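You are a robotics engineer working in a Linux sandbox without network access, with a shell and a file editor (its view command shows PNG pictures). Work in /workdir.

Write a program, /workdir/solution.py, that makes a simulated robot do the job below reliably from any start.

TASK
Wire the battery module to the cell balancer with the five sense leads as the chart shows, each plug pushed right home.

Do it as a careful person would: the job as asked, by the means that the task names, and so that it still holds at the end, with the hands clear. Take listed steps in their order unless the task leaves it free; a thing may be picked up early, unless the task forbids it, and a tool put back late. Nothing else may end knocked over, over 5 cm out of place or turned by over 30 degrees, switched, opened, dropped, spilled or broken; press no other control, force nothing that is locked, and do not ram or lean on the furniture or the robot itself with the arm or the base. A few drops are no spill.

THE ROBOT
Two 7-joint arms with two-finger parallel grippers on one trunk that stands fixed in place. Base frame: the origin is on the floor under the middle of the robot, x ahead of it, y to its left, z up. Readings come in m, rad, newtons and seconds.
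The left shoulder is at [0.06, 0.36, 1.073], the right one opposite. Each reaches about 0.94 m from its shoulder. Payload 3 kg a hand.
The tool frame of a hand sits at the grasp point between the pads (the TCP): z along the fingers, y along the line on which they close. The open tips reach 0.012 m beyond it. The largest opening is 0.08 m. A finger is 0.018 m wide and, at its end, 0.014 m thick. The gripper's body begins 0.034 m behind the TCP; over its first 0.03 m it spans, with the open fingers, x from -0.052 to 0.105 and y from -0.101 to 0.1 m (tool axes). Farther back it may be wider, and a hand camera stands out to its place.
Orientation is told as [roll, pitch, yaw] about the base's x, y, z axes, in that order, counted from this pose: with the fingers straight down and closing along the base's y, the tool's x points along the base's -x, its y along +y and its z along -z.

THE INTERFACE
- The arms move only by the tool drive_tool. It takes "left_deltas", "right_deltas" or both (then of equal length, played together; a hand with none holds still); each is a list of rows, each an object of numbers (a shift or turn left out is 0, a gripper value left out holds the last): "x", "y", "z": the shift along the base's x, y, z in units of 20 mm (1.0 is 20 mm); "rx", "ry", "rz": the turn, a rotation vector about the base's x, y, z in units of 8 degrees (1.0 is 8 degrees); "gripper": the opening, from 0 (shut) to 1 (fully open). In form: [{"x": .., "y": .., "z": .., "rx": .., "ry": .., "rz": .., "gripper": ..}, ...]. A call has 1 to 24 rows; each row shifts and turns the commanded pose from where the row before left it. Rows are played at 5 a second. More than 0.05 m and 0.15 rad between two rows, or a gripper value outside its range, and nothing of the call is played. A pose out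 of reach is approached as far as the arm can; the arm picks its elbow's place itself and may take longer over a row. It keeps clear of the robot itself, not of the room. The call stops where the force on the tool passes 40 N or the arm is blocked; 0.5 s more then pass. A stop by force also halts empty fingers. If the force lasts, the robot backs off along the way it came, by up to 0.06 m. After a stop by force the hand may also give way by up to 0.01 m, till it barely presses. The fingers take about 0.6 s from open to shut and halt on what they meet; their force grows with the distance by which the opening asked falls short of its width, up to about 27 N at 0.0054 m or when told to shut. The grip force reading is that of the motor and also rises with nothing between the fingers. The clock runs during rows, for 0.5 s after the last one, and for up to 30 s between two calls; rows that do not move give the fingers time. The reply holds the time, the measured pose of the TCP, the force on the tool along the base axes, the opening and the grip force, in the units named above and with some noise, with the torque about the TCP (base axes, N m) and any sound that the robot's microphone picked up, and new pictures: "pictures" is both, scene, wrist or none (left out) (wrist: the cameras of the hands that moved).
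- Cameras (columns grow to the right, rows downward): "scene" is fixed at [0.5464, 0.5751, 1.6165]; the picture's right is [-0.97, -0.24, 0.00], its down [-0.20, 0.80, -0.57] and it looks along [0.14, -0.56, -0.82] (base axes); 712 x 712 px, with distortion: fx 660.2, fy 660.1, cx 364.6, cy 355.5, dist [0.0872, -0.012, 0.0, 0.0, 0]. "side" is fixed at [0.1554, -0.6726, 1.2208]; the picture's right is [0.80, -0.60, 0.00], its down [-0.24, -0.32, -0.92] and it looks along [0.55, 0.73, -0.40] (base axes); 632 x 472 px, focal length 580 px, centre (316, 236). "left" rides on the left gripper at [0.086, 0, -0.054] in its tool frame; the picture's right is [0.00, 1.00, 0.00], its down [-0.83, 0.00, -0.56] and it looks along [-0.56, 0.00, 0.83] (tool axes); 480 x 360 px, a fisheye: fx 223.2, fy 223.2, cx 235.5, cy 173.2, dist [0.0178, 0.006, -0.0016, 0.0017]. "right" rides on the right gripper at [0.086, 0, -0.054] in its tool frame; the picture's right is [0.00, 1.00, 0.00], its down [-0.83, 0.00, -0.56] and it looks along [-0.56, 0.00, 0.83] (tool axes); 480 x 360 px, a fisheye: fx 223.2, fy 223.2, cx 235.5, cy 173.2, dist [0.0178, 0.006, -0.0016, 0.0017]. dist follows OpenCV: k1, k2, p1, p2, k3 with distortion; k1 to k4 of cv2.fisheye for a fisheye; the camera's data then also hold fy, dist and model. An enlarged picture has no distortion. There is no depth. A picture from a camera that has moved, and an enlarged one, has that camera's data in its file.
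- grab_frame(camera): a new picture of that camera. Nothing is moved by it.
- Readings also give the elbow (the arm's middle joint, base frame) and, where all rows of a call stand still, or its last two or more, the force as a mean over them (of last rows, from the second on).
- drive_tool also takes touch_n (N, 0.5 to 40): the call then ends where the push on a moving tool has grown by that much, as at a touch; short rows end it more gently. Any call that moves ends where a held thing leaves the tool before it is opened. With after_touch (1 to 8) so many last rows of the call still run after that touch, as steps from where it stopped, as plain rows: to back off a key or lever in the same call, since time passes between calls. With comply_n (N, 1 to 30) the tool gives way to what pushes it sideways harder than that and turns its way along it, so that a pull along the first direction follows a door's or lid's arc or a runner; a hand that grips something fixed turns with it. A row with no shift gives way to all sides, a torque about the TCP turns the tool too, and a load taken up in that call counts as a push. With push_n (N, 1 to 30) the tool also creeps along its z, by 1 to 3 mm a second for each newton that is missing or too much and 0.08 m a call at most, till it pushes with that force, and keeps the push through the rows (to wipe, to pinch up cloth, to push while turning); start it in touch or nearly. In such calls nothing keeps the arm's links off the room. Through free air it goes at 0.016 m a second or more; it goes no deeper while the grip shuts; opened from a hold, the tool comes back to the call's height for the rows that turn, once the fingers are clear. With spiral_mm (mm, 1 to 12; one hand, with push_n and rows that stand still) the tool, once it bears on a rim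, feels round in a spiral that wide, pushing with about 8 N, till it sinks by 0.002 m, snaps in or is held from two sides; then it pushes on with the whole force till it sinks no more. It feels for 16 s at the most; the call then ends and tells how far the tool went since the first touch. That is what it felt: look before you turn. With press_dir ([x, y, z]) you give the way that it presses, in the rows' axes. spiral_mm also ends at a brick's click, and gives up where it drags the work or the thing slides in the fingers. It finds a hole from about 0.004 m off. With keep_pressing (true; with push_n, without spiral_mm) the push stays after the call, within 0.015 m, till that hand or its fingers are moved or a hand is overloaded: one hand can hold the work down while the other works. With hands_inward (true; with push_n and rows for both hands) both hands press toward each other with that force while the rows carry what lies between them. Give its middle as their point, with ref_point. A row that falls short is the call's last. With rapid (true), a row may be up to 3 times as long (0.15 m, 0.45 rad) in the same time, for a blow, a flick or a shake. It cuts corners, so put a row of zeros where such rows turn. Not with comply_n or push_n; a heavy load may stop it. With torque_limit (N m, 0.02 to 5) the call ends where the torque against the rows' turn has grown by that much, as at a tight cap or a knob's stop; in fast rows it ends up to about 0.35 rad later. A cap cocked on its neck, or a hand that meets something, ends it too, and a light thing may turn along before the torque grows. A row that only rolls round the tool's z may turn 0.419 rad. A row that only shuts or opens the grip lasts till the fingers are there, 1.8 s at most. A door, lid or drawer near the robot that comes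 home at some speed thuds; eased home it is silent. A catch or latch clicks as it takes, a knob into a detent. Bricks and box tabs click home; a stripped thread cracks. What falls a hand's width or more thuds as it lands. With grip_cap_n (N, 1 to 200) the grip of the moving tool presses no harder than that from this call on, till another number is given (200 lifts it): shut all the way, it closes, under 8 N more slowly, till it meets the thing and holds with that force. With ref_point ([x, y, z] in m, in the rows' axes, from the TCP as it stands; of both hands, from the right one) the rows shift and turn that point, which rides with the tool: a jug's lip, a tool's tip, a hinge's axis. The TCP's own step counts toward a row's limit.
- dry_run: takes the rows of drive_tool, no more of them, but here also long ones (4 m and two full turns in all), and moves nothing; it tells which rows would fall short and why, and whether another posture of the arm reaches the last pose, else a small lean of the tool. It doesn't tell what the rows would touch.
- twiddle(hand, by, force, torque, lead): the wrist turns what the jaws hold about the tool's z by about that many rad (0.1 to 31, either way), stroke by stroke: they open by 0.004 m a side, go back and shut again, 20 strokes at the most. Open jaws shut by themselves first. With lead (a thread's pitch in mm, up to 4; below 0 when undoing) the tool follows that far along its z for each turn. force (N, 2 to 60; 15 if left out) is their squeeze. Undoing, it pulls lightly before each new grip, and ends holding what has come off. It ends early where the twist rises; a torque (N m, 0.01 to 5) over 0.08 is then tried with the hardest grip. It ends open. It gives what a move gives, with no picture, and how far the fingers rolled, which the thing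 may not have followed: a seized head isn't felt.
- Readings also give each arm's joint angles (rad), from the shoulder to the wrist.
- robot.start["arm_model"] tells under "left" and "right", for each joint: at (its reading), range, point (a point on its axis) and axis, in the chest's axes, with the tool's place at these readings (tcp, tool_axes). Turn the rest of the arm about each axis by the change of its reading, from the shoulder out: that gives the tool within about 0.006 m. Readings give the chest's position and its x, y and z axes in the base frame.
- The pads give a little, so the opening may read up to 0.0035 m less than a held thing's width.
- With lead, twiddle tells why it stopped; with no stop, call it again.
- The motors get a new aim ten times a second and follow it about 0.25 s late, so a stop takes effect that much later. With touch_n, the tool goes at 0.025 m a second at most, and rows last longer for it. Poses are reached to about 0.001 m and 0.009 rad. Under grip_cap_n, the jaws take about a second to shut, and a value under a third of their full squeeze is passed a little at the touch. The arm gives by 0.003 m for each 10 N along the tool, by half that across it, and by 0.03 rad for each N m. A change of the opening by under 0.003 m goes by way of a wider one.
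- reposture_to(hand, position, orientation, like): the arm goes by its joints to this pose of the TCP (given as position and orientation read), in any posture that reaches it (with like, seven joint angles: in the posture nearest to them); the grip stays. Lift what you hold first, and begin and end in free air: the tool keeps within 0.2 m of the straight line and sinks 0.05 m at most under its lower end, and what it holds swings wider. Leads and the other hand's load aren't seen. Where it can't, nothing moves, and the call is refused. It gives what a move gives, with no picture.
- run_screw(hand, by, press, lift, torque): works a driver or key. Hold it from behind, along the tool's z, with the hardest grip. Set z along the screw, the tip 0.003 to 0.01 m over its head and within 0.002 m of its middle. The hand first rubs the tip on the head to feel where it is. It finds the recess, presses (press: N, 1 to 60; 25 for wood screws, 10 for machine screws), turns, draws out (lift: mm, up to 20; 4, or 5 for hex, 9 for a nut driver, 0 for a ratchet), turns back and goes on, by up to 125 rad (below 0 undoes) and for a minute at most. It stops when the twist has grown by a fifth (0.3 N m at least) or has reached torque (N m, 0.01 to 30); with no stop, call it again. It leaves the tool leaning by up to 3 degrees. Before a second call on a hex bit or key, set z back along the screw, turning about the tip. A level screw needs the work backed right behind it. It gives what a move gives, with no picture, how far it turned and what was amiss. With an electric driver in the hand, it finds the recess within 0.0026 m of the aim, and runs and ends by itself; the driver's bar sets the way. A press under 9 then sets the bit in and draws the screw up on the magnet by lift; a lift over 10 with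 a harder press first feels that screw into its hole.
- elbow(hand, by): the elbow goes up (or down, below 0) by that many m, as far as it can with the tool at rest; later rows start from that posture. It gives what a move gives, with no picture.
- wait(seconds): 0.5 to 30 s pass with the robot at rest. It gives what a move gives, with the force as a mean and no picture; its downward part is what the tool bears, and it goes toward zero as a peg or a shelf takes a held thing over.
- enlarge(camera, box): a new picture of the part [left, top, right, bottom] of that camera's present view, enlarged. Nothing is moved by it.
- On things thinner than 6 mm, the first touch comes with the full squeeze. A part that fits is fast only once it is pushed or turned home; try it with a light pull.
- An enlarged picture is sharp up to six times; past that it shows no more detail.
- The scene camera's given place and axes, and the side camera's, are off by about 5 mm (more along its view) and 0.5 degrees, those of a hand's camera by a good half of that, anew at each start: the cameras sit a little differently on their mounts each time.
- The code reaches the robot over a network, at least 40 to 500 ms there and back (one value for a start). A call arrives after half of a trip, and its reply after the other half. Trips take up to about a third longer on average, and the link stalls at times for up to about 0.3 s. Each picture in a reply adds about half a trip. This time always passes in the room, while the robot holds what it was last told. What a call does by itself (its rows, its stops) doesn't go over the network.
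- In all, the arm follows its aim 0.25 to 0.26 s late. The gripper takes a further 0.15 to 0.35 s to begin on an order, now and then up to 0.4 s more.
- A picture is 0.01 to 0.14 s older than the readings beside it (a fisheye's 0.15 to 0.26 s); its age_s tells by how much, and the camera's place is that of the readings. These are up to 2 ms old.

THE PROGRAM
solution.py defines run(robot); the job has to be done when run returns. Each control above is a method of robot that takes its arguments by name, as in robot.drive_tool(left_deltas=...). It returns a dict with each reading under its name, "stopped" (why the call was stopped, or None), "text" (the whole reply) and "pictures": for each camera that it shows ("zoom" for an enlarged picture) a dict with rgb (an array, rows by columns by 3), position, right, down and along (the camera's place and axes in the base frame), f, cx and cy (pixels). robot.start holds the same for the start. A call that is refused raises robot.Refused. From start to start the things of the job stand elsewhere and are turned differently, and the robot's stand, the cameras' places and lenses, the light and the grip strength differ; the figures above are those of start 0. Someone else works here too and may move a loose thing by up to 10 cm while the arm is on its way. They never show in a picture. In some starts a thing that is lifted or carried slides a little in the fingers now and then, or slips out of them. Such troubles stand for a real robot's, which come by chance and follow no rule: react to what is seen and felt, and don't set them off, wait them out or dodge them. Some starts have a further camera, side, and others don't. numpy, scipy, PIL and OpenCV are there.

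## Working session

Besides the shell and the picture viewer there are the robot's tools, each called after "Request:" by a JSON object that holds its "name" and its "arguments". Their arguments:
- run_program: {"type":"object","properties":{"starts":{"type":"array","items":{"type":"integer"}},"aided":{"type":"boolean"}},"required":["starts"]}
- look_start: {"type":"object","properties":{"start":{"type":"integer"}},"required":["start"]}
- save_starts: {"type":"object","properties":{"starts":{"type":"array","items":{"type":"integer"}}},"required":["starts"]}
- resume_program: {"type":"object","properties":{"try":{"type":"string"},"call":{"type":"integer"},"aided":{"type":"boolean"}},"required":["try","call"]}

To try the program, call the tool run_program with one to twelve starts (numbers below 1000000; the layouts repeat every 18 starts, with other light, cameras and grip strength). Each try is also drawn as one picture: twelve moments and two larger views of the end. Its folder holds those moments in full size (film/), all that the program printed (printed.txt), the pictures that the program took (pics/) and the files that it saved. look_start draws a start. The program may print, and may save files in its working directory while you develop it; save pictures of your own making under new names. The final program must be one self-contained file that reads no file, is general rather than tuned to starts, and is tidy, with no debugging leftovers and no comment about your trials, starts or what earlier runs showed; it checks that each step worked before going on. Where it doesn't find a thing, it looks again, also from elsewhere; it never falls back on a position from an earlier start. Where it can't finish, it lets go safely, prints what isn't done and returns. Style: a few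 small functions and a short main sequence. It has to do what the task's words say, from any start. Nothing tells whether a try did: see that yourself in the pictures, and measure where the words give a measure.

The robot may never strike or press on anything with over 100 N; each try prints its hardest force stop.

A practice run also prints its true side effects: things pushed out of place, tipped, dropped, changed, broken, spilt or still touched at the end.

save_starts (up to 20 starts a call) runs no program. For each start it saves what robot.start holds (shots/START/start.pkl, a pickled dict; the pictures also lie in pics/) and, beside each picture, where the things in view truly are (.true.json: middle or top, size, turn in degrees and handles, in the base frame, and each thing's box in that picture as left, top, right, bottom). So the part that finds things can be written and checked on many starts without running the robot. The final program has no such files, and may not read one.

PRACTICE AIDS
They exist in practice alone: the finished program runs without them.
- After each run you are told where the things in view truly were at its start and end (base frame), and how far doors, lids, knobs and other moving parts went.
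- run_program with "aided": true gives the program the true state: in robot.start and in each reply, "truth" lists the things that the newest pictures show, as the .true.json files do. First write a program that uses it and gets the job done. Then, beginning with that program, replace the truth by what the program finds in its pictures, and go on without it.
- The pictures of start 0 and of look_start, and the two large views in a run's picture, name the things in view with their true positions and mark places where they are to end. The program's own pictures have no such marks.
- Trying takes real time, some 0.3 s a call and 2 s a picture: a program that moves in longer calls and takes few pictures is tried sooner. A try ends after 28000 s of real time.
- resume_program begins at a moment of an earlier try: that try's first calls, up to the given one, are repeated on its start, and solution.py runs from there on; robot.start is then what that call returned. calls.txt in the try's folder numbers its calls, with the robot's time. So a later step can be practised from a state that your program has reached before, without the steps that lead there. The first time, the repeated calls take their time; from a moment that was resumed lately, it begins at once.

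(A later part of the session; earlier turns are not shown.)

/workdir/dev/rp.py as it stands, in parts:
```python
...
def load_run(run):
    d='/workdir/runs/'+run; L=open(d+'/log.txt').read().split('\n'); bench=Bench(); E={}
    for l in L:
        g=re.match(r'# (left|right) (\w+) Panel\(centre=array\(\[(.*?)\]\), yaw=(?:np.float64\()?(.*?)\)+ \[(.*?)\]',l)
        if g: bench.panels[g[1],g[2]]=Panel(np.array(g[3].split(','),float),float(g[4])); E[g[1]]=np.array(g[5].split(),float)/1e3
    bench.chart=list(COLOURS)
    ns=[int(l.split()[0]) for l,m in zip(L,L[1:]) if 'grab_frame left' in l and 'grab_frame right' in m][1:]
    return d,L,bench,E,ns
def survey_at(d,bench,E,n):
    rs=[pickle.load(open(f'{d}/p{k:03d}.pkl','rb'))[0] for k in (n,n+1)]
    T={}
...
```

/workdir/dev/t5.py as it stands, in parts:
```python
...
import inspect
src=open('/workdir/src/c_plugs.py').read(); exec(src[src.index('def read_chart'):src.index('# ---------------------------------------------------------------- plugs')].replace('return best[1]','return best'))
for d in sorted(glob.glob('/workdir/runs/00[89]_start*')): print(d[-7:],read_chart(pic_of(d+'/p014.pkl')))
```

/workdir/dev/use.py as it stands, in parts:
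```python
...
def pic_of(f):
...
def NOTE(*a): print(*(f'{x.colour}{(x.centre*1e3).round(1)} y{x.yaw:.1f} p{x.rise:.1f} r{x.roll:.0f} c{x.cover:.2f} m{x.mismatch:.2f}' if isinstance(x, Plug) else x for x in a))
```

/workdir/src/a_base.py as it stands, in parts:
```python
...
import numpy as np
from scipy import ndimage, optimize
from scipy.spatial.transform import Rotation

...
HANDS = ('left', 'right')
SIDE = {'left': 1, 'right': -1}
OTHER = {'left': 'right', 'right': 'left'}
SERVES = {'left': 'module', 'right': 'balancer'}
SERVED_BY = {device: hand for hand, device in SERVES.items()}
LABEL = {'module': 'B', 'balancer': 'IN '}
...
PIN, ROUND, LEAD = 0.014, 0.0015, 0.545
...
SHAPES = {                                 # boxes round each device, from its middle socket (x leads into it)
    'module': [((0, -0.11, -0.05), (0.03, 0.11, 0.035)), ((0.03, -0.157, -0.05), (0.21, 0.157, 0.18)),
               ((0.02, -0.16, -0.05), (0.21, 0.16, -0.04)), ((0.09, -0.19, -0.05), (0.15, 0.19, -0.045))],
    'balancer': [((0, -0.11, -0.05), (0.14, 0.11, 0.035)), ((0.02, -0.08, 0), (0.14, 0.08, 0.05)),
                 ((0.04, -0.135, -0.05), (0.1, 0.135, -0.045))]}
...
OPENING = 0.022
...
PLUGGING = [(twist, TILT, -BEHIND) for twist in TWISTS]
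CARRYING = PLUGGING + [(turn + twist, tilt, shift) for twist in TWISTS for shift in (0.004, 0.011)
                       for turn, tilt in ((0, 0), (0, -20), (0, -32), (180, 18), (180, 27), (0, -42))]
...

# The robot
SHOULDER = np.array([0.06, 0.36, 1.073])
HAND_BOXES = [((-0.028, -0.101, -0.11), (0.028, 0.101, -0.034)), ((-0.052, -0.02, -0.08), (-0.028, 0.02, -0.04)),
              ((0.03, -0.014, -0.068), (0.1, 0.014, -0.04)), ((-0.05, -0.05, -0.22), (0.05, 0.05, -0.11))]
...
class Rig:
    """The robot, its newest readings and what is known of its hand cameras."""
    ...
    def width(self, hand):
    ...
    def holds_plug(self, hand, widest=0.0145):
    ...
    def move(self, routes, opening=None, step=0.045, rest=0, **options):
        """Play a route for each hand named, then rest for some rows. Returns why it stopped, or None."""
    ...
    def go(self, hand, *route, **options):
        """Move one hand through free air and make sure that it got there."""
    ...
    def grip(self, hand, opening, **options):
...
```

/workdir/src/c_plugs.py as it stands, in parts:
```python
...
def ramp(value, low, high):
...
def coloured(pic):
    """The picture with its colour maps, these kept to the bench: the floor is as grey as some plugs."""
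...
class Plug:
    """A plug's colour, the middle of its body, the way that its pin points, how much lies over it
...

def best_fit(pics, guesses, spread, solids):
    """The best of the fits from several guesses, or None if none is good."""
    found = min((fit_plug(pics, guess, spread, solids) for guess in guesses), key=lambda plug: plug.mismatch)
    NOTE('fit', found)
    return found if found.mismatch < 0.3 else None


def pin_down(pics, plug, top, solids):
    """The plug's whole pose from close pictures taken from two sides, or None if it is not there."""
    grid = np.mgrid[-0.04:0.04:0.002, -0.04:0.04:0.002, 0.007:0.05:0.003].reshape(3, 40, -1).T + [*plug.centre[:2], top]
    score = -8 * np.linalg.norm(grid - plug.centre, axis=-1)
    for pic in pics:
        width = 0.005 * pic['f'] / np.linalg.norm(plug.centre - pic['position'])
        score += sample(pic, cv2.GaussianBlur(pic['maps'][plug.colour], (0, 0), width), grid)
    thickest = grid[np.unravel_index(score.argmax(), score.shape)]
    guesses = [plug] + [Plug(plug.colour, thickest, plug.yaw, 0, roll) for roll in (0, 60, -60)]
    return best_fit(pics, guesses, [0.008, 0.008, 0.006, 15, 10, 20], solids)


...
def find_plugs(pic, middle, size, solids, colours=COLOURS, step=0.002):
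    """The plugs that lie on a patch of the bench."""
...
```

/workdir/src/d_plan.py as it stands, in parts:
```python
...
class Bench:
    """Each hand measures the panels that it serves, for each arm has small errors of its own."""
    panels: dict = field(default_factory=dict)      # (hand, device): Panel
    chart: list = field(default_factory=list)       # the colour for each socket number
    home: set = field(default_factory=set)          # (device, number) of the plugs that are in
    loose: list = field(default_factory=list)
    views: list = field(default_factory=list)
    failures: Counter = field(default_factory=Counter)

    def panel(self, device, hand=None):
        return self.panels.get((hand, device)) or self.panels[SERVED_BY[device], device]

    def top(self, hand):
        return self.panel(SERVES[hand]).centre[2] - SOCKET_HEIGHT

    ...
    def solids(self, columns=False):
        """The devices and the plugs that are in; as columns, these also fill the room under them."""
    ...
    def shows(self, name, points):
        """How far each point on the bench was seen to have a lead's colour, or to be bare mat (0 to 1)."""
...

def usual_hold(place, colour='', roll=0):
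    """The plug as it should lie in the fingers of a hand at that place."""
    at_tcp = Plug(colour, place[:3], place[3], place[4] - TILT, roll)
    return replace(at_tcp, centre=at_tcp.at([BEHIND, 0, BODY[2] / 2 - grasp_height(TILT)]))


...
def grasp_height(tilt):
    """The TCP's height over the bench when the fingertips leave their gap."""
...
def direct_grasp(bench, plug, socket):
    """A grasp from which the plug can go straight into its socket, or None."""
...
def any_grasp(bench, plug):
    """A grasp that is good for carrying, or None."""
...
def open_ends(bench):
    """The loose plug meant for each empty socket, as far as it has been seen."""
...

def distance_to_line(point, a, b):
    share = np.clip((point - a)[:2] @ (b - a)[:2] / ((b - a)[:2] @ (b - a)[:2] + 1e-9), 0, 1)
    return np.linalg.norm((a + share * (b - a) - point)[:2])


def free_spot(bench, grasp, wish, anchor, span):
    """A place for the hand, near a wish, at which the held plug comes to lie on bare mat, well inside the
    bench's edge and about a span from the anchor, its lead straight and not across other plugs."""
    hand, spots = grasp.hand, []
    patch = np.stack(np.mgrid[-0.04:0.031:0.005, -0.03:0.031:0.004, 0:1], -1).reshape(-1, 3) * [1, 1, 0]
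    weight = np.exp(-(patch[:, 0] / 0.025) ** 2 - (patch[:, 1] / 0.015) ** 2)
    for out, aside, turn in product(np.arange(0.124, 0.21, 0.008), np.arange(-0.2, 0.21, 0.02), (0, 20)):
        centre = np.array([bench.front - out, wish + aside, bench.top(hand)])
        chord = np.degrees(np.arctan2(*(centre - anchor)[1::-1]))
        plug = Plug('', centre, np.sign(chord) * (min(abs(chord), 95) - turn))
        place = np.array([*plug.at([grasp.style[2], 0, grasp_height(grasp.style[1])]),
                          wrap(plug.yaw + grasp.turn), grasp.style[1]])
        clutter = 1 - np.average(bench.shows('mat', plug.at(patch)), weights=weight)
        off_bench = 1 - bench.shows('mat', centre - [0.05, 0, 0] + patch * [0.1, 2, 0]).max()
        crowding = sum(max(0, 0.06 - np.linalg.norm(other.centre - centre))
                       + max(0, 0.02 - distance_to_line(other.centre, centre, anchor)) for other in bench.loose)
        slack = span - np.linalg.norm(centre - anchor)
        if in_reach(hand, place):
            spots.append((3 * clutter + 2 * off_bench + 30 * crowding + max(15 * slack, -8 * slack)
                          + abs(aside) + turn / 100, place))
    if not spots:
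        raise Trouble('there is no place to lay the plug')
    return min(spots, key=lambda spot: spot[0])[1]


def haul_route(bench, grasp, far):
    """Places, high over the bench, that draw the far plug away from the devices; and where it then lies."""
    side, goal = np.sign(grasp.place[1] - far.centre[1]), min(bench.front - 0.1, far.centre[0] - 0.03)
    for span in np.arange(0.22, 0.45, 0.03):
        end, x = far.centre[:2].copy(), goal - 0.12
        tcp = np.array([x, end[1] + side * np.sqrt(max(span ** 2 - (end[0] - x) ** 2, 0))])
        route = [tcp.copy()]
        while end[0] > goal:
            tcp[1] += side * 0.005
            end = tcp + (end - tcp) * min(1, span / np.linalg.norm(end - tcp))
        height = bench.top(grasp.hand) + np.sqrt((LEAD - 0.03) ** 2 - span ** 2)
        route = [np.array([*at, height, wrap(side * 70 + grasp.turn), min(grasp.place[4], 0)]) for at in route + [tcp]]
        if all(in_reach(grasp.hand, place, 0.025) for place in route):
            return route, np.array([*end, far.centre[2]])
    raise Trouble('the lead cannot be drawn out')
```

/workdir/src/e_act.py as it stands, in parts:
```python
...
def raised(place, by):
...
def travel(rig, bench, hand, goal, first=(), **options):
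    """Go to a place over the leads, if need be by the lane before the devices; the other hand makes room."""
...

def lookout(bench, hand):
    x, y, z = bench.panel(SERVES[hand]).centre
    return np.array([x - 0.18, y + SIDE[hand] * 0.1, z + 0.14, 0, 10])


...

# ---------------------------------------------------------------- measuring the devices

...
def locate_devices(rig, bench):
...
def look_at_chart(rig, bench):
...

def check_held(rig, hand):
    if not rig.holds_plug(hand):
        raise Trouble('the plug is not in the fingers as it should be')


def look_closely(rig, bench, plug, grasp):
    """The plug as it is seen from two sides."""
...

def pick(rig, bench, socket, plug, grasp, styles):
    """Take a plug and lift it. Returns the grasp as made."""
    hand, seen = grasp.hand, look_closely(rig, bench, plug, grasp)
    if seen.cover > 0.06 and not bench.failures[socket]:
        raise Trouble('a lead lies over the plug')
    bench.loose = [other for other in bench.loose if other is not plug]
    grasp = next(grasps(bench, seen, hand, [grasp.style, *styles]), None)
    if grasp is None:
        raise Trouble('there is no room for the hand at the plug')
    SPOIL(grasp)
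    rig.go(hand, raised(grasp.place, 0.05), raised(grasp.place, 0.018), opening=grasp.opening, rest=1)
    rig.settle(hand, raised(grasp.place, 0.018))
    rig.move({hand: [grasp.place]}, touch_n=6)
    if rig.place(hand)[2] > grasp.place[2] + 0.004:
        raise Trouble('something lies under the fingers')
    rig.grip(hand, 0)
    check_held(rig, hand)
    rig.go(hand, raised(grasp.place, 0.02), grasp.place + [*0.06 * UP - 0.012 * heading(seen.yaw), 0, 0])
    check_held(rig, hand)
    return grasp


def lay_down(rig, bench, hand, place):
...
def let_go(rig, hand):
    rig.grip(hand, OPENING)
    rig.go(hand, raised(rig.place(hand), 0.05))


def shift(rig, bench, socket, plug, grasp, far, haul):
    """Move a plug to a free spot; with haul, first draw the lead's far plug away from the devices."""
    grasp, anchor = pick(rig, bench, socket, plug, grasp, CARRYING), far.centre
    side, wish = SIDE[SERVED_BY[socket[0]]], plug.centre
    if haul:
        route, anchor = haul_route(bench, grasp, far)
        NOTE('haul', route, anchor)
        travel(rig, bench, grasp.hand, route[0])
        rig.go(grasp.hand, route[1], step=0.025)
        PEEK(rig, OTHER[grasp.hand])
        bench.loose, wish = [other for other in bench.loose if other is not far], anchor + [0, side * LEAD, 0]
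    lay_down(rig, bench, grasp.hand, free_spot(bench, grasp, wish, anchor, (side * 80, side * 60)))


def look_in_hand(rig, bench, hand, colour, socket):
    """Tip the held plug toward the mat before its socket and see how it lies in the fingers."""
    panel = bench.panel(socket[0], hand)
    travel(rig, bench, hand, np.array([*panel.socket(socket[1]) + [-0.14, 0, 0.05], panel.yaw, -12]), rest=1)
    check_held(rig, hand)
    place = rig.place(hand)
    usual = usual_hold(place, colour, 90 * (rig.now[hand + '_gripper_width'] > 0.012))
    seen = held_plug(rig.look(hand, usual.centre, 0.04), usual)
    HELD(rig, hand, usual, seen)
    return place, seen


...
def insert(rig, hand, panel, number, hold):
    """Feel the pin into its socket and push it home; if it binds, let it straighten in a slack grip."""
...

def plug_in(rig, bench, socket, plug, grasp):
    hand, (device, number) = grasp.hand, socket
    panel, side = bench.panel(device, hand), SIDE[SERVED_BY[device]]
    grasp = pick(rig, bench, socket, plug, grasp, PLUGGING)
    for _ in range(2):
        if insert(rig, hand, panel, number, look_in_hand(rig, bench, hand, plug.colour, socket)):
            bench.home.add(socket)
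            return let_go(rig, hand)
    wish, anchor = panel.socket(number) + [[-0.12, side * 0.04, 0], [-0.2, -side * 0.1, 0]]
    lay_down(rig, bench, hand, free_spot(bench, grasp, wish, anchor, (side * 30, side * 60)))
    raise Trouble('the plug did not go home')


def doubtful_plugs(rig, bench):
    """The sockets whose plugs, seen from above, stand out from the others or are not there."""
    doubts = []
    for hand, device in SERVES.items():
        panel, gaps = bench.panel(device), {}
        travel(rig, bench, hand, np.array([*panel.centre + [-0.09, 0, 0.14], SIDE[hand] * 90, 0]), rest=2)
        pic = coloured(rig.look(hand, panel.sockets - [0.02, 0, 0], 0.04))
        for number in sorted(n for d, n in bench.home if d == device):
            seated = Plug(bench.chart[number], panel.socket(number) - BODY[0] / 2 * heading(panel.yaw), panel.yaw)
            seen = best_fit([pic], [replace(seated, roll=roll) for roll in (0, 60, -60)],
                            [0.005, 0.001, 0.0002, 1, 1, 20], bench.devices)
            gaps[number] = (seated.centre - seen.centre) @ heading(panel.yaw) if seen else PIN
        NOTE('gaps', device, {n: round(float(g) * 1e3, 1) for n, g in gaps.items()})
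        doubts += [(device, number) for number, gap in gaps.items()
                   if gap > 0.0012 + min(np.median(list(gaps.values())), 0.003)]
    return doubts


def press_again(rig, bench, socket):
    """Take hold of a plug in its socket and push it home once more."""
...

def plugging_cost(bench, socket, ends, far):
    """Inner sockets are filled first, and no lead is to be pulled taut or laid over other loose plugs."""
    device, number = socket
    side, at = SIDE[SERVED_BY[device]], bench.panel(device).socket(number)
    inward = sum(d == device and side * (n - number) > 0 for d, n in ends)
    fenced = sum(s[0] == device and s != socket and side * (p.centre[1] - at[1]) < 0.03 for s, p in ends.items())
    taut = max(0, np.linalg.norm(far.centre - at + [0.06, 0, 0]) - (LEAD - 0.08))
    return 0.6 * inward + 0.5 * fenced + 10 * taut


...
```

View /workdir/view/a.png

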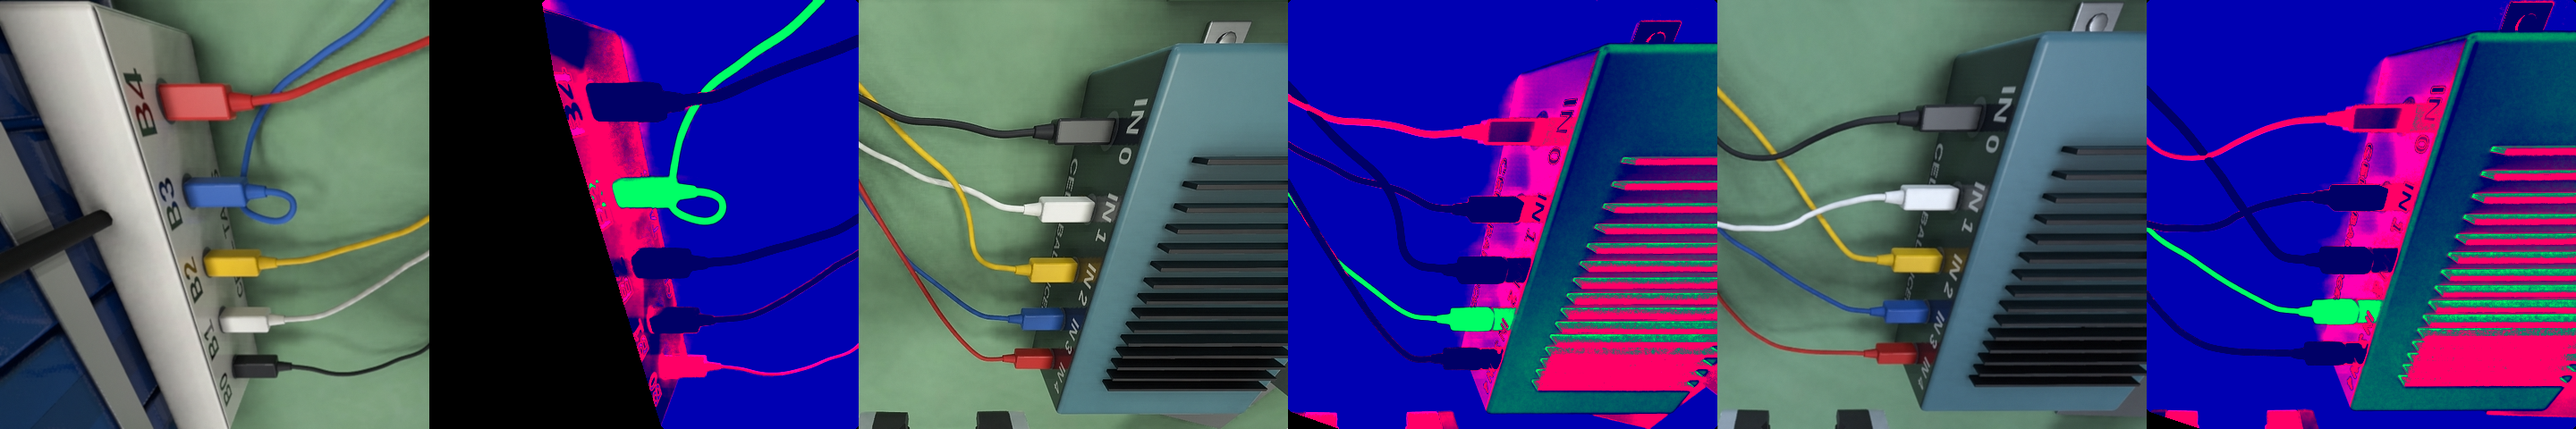

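```bash
cd /workdir && python3 - <<'E'
s=open('src/c_plugs.py').read()
s=s.replace("def best_fit(pics, guesses, spread, solids):","def best_fit(pics, guesses, spread, solids, worst=0.3):").replace("found.mismatch < 0.3 else","found.mismatch < worst else")
s=s.replace("[0.008, 0.008, 0.006, 15, 10, 20]","[0.008, 0.008, 0.004, 15, 6, 20]")
open('src/c_plugs.py','w').write(s)
s=open('src/a_base.py').read()
s=s.replace("from scipy import ndimage, optimize\n","from scipy import ndimage, optimize, stats\n")
s=s.replace("""# The robot
SHOULDER""","""# The robot
LOOKOUTS = ((0.18, 0.1, 0.14, 0, 10), (0.08, 0.02, 0.2, 0, -14), (0.15, 0.24, 0.15, -25, 0))
SHOULDER""")
open('src/a_base.py','w').write(s)

s=open('src/d_plan.py').read()
s=s.replace('''def distance_to_line''','''def mate(socket):
    """The socket for the other end of the lead."""
    return SERVES[OTHER[SERVED_BY[socket[0]]]], socket[1]


def far_end(bench, socket):
    """Where the other end of a socket's lead is; if it is not seen lying loose, before its own socket."""
    far, (device, number) = bench.ends.get(mate(socket)), mate(socket)
    return far.centre if far else bench.panel(device).socket(number) - [0.06, 0, 0]


def distance_to_line''')
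s=s.replace("""    loose: list = field(default_factory=list)
""","""    loose: list = field(default_factory=list)       # the plugs that were seen lying about
    ends: dict = field(default_factory=dict)        # (device, number): the loose plug meant for it
""")
s=s.replace('''def free_spot(bench, grasp, wish, anchor, span):
    """A place for the hand, near a wish, at which the held plug comes to lie on bare mat, well inside the
    bench's edge and about a span from the anchor, its lead straight and not across other plugs."""
    hand, spots = grasp.hand, []
''','''def free_spot(bench, socket, grasp, anchor):
    """A place for the hand at which the held plug comes to lie on bare mat, well inside the bench's edge,
    with its lead stretched out from the anchor and not across other plugs."""
    hand, spots = grasp.hand, []
    span, longest = (0.4, 0.45) if mate(socket) in bench.home else (LEAD - 0.01, LEAD + 0.15)
''')
s=s.replace("""    for out, aside, turn in product(np.arange(0.124, 0.21, 0.008), np.arange(-0.2, 0.21, 0.02), (0, 20)):
        centre = np.array([bench.front - out, wish + aside, bench.top(hand)])
""","""    for out, aside, turn in product(np.arange(0.124, 0.21, 0.008), np.arange(0.2, longest, 0.015), (0, 20)):
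        centre = np.array([bench.front - out, anchor[1] + SIDE[SERVED_BY[socket[0]]] * aside, bench.top(hand)])
""")
s=s.replace("""            spots.append((3 * clutter + 2 * off_bench + 30 * crowding + max(15 * slack, -8 * slack)
                          + abs(aside) + turn / 100, place))
""","""            cost = 3 * clutter + 2 * off_bench + 30 * crowding + max(15 * slack, -8 * slack) + turn / 100
            spots.append((cost, place))
""")
s=s.replace("""    side, goal = np.sign(grasp.place[1] - far.centre[1]), min(bench.front - 0.1, far.centre[0] - 0.03)""","""    side, goal = np.sign(grasp.place[1] - far[1]), min(bench.front - 0.1, far[0] - 0.03)""").replace("end, x = far.centre[:2].copy()","end, x = far[:2].copy()").replace("np.array([*end, far.centre[2]])","np.array([*end, far[2]])")
open('src/d_plan.py','w').write(s)

s=open('src/e_act.py').read()
a=s.index("def lookout"); b=s.index("# ---------------------------------------------------------------- measuring")
s=s[:a]+'''def lookout(bench, hand, view=LOOKOUTS[0]):
    back, out, up, yaw, tilt = view
    return np.array([*bench.panel(SERVES[hand]).centre + [-back, SIDE[hand] * out, up], SIDE[hand] * yaw, tilt])


def survey(rig, bench):
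    """Both hands look over their halves of the bench for loose plugs; from elsewhere too, if one is missing."""
    bench.views, sightings = [], []
    for view in LOOKOUTS:
        for hand in HANDS:
            if np.linalg.norm(rig.place(hand)[:3] - lookout(bench, hand, view)[:3]) > 0.01:
                travel(rig, bench, hand, lookout(bench, hand, view), rest=1)
        for hand in HANDS:
            pic = coloured(rig.look(hand))
            middle = np.array([bench.front - 0.06, pic['position'][1], bench.top(hand)])
            sightings += [(np.linalg.norm(plug.centre - pic['position']), plug)
                          for plug in find_plugs(pic, middle, (0.44, 0.7), bench.solids())]
            bench.views.append(pic)
        bench.loose = []
        for _, plug in sorted(sightings, key=lambda sighting: sighting[0]):
            if all(other.colour != plug.colour or np.linalg.norm(other.centre - plug.centre) > 0.03
                   for other in bench.loose):
                bench.loose.append(plug)
        bench.ends = open_ends(bench)
        if sum(plug.mismatch < 0.22 for plug in bench.ends.values()) + len(bench.home) == 10:
            return


'''+s[b:]
s=s.replace('''def check_held(rig, hand):
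    if not rig.holds_plug(hand):''','''def check_held(rig, hand, widest=0.036):
    if not rig.holds_plug(hand, widest):''')
s=s.replace("""    rig.grip(hand, OPENING)
    rig.go(hand, raised(rig.place(hand), 0.05))
""","""    rig.grip(hand, np.clip(rig.width(hand) + 0.011, OPENING, 0.05))
    rig.move({hand: [raised(rig.place(hand), 0.05)]})


def put_down(rig, bench, hand):
    \"\"\"Lower whatever the hand still holds, away from the devices, and let go.\"\"\"
    if rig.holds_plug(hand, 0.036):
        x, y, z, yaw, tilt = rig.place(hand)
        x = min(x, bench.front - 0.13)
        rig.move({hand: [[x, y, z, yaw, tilt], [x, y, bench.top(hand) + grasp_height(tilt), yaw, tilt]]}, touch_n=5)
    let_go(rig, hand)
""")
a=s.index("def shift"); b=s.index("def look_in_hand")
s=s[:a]+'''def shift(rig, bench, socket, grasp):
    """Move a plug to a spot where it can be taken for plugging."""
    grasp = pick(rig, bench, socket, grasp, CARRYING)
    lay_down(rig, bench, grasp.hand, free_spot(bench, socket, grasp, far_end(bench, socket)))


def haul(rig, bench, socket, grasp):
    """Draw a hemmed-in plug away from the devices by the other end of its lead."""
    grasp = pick(rig, bench, socket, grasp, CARRYING)
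    route, anchor = haul_route(bench, grasp, far_end(bench, socket))
    NOTE('haul', route, anchor)
    travel(rig, bench, grasp.hand, route[0])
    rig.go(grasp.hand, route[1], step=0.025)
    bench.loose = [other for other in bench.loose if other is not bench.ends.get(mate(socket))]
    lay_down(rig, bench, grasp.hand, free_spot(bench, socket, grasp, anchor))


'''+s[b:]
s=s.replace('''def pick(rig, bench, socket, plug, grasp, styles):
    """Take a plug and lift it. Returns the grasp as made."""
    hand, seen = grasp.hand, look_closely(rig, bench, plug, grasp)
''','''def pick(rig, bench, socket, grasp, styles):
    """Take the plug meant for a socket and lift it. Returns the grasp as made."""
    hand, plug = grasp.hand, bench.ends[socket]
    seen = look_closely(rig, bench, plug, grasp)
''')
s=s.replace("""panel.yaw, -12]), rest=1)
    check_held(rig, hand)
""","""panel.yaw, -12]), rest=1)
    check_held(rig, hand, 0.0145)
""").replace("rig.now[hand + '_gripper_width'] > 0.012","rig.width(hand) > 0.012")
s=s.replace('''def plug_in(rig, bench, socket, plug, grasp):
    hand, (device, number) = grasp.hand, socket
    panel, side = bench.panel(device, hand), SIDE[SERVED_BY[device]]
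    grasp = pick(rig, bench, socket, plug, grasp, PLUGGING)
    for _ in range(2):
        if insert(rig, hand, panel, number, look_in_hand(rig, bench, hand, plug.colour, socket)):
            bench.home.add(socket)
            return let_go(rig, hand)
    wish, anchor = panel.socket(number) + [[-0.12, side * 0.04, 0], [-0.2, -side * 0.1, 0]]
    lay_down(rig, bench, hand, free_spot(bench, grasp, wish, anchor, (side * 30, side * 60)))
''','''def plug_in(rig, bench, socket, grasp):
    hand, (device, number) = grasp.hand, socket
    grasp = pick(rig, bench, socket, grasp, PLUGGING)
    for _ in range(2):
        if insert(rig, hand, bench.panel(device, hand), number, look_in_hand(rig, bench, hand, socket)):
            bench.home.add(socket)
            return let_go(rig, hand)
    lay_down(rig, bench, hand, free_spot(bench, socket, grasp, far_end(bench, socket)))
''')
s=s.replace("def look_in_hand(rig, bench, hand, colour, socket):","def look_in_hand(rig, bench, hand, socket):").replace("usual_hold(place, colour, 90 *","usual_hold(place, 90 *")
s=s.replace("[0.005, 0.001, 0.0002, 1, 1, 20], bench.devices)","[0.005, 0.001, 0.0002, 1, 1, 20], bench.devices, worst=0.42)")
s=s.replace("""        doubts += [(device, number) for number, gap in gaps.items()
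                   if gap > 0.0012 + min(np.median(list(gaps.values())), 0.003)]
""","""        slope, usual = stats.siegelslopes(list(gaps.values()), list(gaps)) if len(gaps) == 5 else (0, 0)
        doubts += [(device, number) for number, gap in gaps.items() if gap > 0.0012 + min(usual + slope * number, 0.003)]
""")
a=s.index("def plugging_cost")
s=s[:a]+'''def plugging_cost(bench, socket):
    """Plugs that lie between the devices or near them go first, before leads come to lie over them."""
    plug, side = bench.ends[socket], SIDE[SERVED_BY[socket[0]]]
    at = bench.panel(socket[0]).socket(socket[1])
    others = [other for place, other in bench.ends.items() if place[0] == socket[0] and place != socket]
    ring = np.array([[0.024 * x, 0.014 * y, -0.005] for x, y, _ in map(heading, range(0, 360, 5))])
    touched = sum(bench.shows(plug.colour, other.at(ring)).max() > 0.7 for other in others)
    fenced = sum(side * (other.centre[1] - at[1]) < 0.03 for other in others)
    taut = max(0, np.linalg.norm(far_end(bench, socket) - at + [0.06, 0, 0]) - (LEAD - 0.08))
    return 5 * side * (plug.centre[1] - bench.middle) - 3 * plug.centre[0] + 0.6 * touched + fenced + 10 * taut


def next_step(bench):
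    """What to do now, as (action, socket, grasp), or None. Hemmed-in plugs are freed first; covered ones,
    those that gave trouble and those whose other end is lost wait."""
    ends, steps = bench.ends, []
    direct = {socket: direct_grasp(bench, plug, socket) for socket, plug in ends.items()}
    carry = {socket: direct[socket] or any_grasp(bench, plug) for socket, plug in ends.items()}
    for socket, plug in ends.items():
        if not carry[socket] or bench.failures[socket] >= 4:
            continue
        wait = 4 * bench.failures[socket] + 10 * ramp(plug.cover, 0.02, 0.1)
        wait += 10 * (mate(socket) not in ends and mate(socket) not in bench.home)
        if mate(socket) in ends and not carry[mate(socket)]:
            steps.append((wait + far_end(bench, socket)[0], haul, socket, carry[socket]))
        elif direct[socket]:
            steps.append((wait + 7 + plugging_cost(bench, socket), plug_in, socket, direct[socket]))
        else:
            steps.append((wait + plug.centre[0], shift, socket, carry[socket]))
    NOTE('ends', *(f'{s[0][0]}{s[1]}({1e3 * (bench.front - p.centre[0]):.0f},{1e3 * (p.centre[1] - bench.panel(s[0]).socket(s[1])[1]):.0f},{p.yaw:.0f}){direct[s].style[0] if direct[s] else "c" if carry[s] else "X"}{"" if p.cover < 0.02 else f"/{p.cover:.2f}"}' for s, p in ends.items()))
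    return min(steps, key=lambda step: step[0])[1:] if steps else None


def wire_up(rig, bench):
    for _ in range(30):
        if len(bench.home) == 10:
            return
        survey(rig, bench)
        step = next_step(bench)
        if step is None:
            return
        action, socket, grasp = step
        NOTE('STEP', socket, action.__name__, grasp.hand, grasp.style)
        try:
            action(rig, bench, socket, grasp)
        except Trouble as trouble:
            NOTE('TROUBLE', trouble)
            bench.failures[socket] += 1
            put_down(rig, bench, grasp.hand)


def check_and_mend(rig, bench):
    """Look at all plugs and see to those that are not right home. Returns the sockets still in doubt."""
    doubts = doubtful_plugs(rig, bench)
    for _ in range(2):
        if doubts:
            for socket in doubts:
                press_again(rig, bench, socket)
            wire_up(rig, bench)
            doubts = doubtful_plugs(rig, bench)
    return doubts


def stand_clear(rig):
    for hand in HANDS:
        let_go(rig, hand)
        rig.move({hand: [[0.55, *rig.place(hand)[1:3], 0, 0]]})


def run(robot):
    rig, bench, doubts = Rig(robot), Bench(), []
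    try:
        locate_devices(rig, bench)
        look_at_chart(rig, bench)
        wire_up(rig, bench)
        doubts = check_and_mend(rig, bench)
    except (Trouble, robot.Refused) as trouble:
        print('Stopped:', trouble)
    stand_clear(rig)
    undone = [LABEL[device] + str(number) for device, number in product(SHAPES, range(5))
              if (device, number) not in bench.home or (device, number) in doubts]
    print('Not plugged right home: ' + ', '.join(undone) if undone else 'All five leads are plugged in.')
    print(dict(bench.failures))
'''
open('src/e_act.py','w').write(s)
s=open('src/d_plan.py').read()
s=s.replace("def usual_hold(place, colour='', roll=0):","def usual_hold(place, roll=0):").replace("at_tcp = Plug(colour, place[:3]","at_tcp = Plug('', place[:3]")
open('src/d_plan.py','w').write(s)
E
cat > dev/t21.py <<'E'
from rp import *
d,L,bench,E,ns=load_run(sys.argv[1])
class R:
    def __init__(s,pics): s.pics=dict(zip(HANDS,pics))
    def place(s,h): return lookout(bench,h)
    def look(s,h): return s.pics[h]
import use
use.LOOKOUTS=use.LOOKOUTS[:1]
for k in sys.argv[2:]:
    pics,T=survey_at(d,bench,E,ns[int(k)]); survey(R(pics),bench); t0=time.time(); a,s,g=next_step(bench); print(a.__name__,s,g,time.time()-t0)
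    print({s:round(float(plugging_cost(bench,s)),1) for s in bench.ends})
    t0=time.time(); print(free_spot(bench,s,g,far_end(bench,s)),time.time()-t0)
E
./mk.sh; cd dev; python3 t21.py 013_start62 0; python3 t21.py 013_start71 0 4
```

```text
ends m0(21,157,80)c b0(109,-73,-99)15 m1(131,151,84)0 b1(187,-84,-96)0 m2(-2,159,79)X b2(45,-77,-96)c m3(172,162,93)0 b3(131,-74,-86)0 m4(77,186,87)c b4(84,-45,-89)c
shift ('balancer', 4) Grasp(hand='right', place=array([  0.688,  -0.054,   0.759, -89.072, -32.316]), opening=np.float64(0.022), turn=0, style=(0, -32, 0.004)) 0.3258826732635498
{('module', 0): 2.5, ('balancer', 0): 0.5, ('module', 1): 1.0, ('balancer', 1): 1.6, ('module', 2): -0.8, ('balancer', 2): -0.0, ('module', 3): -0.4, ('balancer', 3): 1.5, ('module', 4): -0.8, ('balancer', 4): 2.6}
[  0.592  -0.083   0.759 -95.    -32.   ] 0.6618032455444336
ends m0(136,80,91)0 b0(118,-159,-87)0 m1(183,169,87)0 b1(207,-71,-92)0 m2(63,164,94)c b2(50,-73,-88)c m3(103,50,90)c/0.19 b3(91,-188,-87)0 m4(122,98,116)c b4(2,-122,-80)0
shift ('module', 4) Grasp(hand='left', place=array([  0.643,   0.402,   0.759, -35.655,  18.236]), opening=np.float64(0.036), turn=180, style=(208, 18, 0.011)) 0.33855247497558594
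{('module', 0): 4.1, ('balancer', 0): -0.2, ('module', 1): 4.4, ('balancer', 1): 0.6, ('module', 2): 1.5, ('balancer', 2): -1.0, ('module', 3): -0.3, ('balancer', 3): 0.9, ('module', 4): -0.5, ('balancer', 4): 2.5}
[  0.614   0.459   0.759 -85.     18.   ] 0.6666457653045654
ends m0(135,79,94)0 b0(119,-159,-86)0 m1(183,169,87)0 b1(207,-72,-92)0 m2(151,101,50)0 b2(119,-22,-55)0 m3(121,6,61)0 b3(160,-193,-78)0 m4(159,87,105)0 b4(9,-119,-51)-28
plug_in ('module', 4) Grasp(hand='left', place=array([  0.613,   0.377,   0.759, 105.023,  17.949]), opening=np.float64(0.022), turn=0, style=(0, 18.0, -0.005)) 0.05550265312194824
{('module', 0): 3.9, ('balancer', 0): 0.4, ('module', 1): 4.4, ('balancer', 1): 0.6, ('module', 2): 1.4, ('balancer', 2): -0.5, ('module', 3): -1.0, ('balancer', 3): 2.1, ('module', 4): -1.0, ('balancer', 4): 3.1}
[ 0.648  0.415  0.759 95.    18.   ] 0.6819989681243896
```

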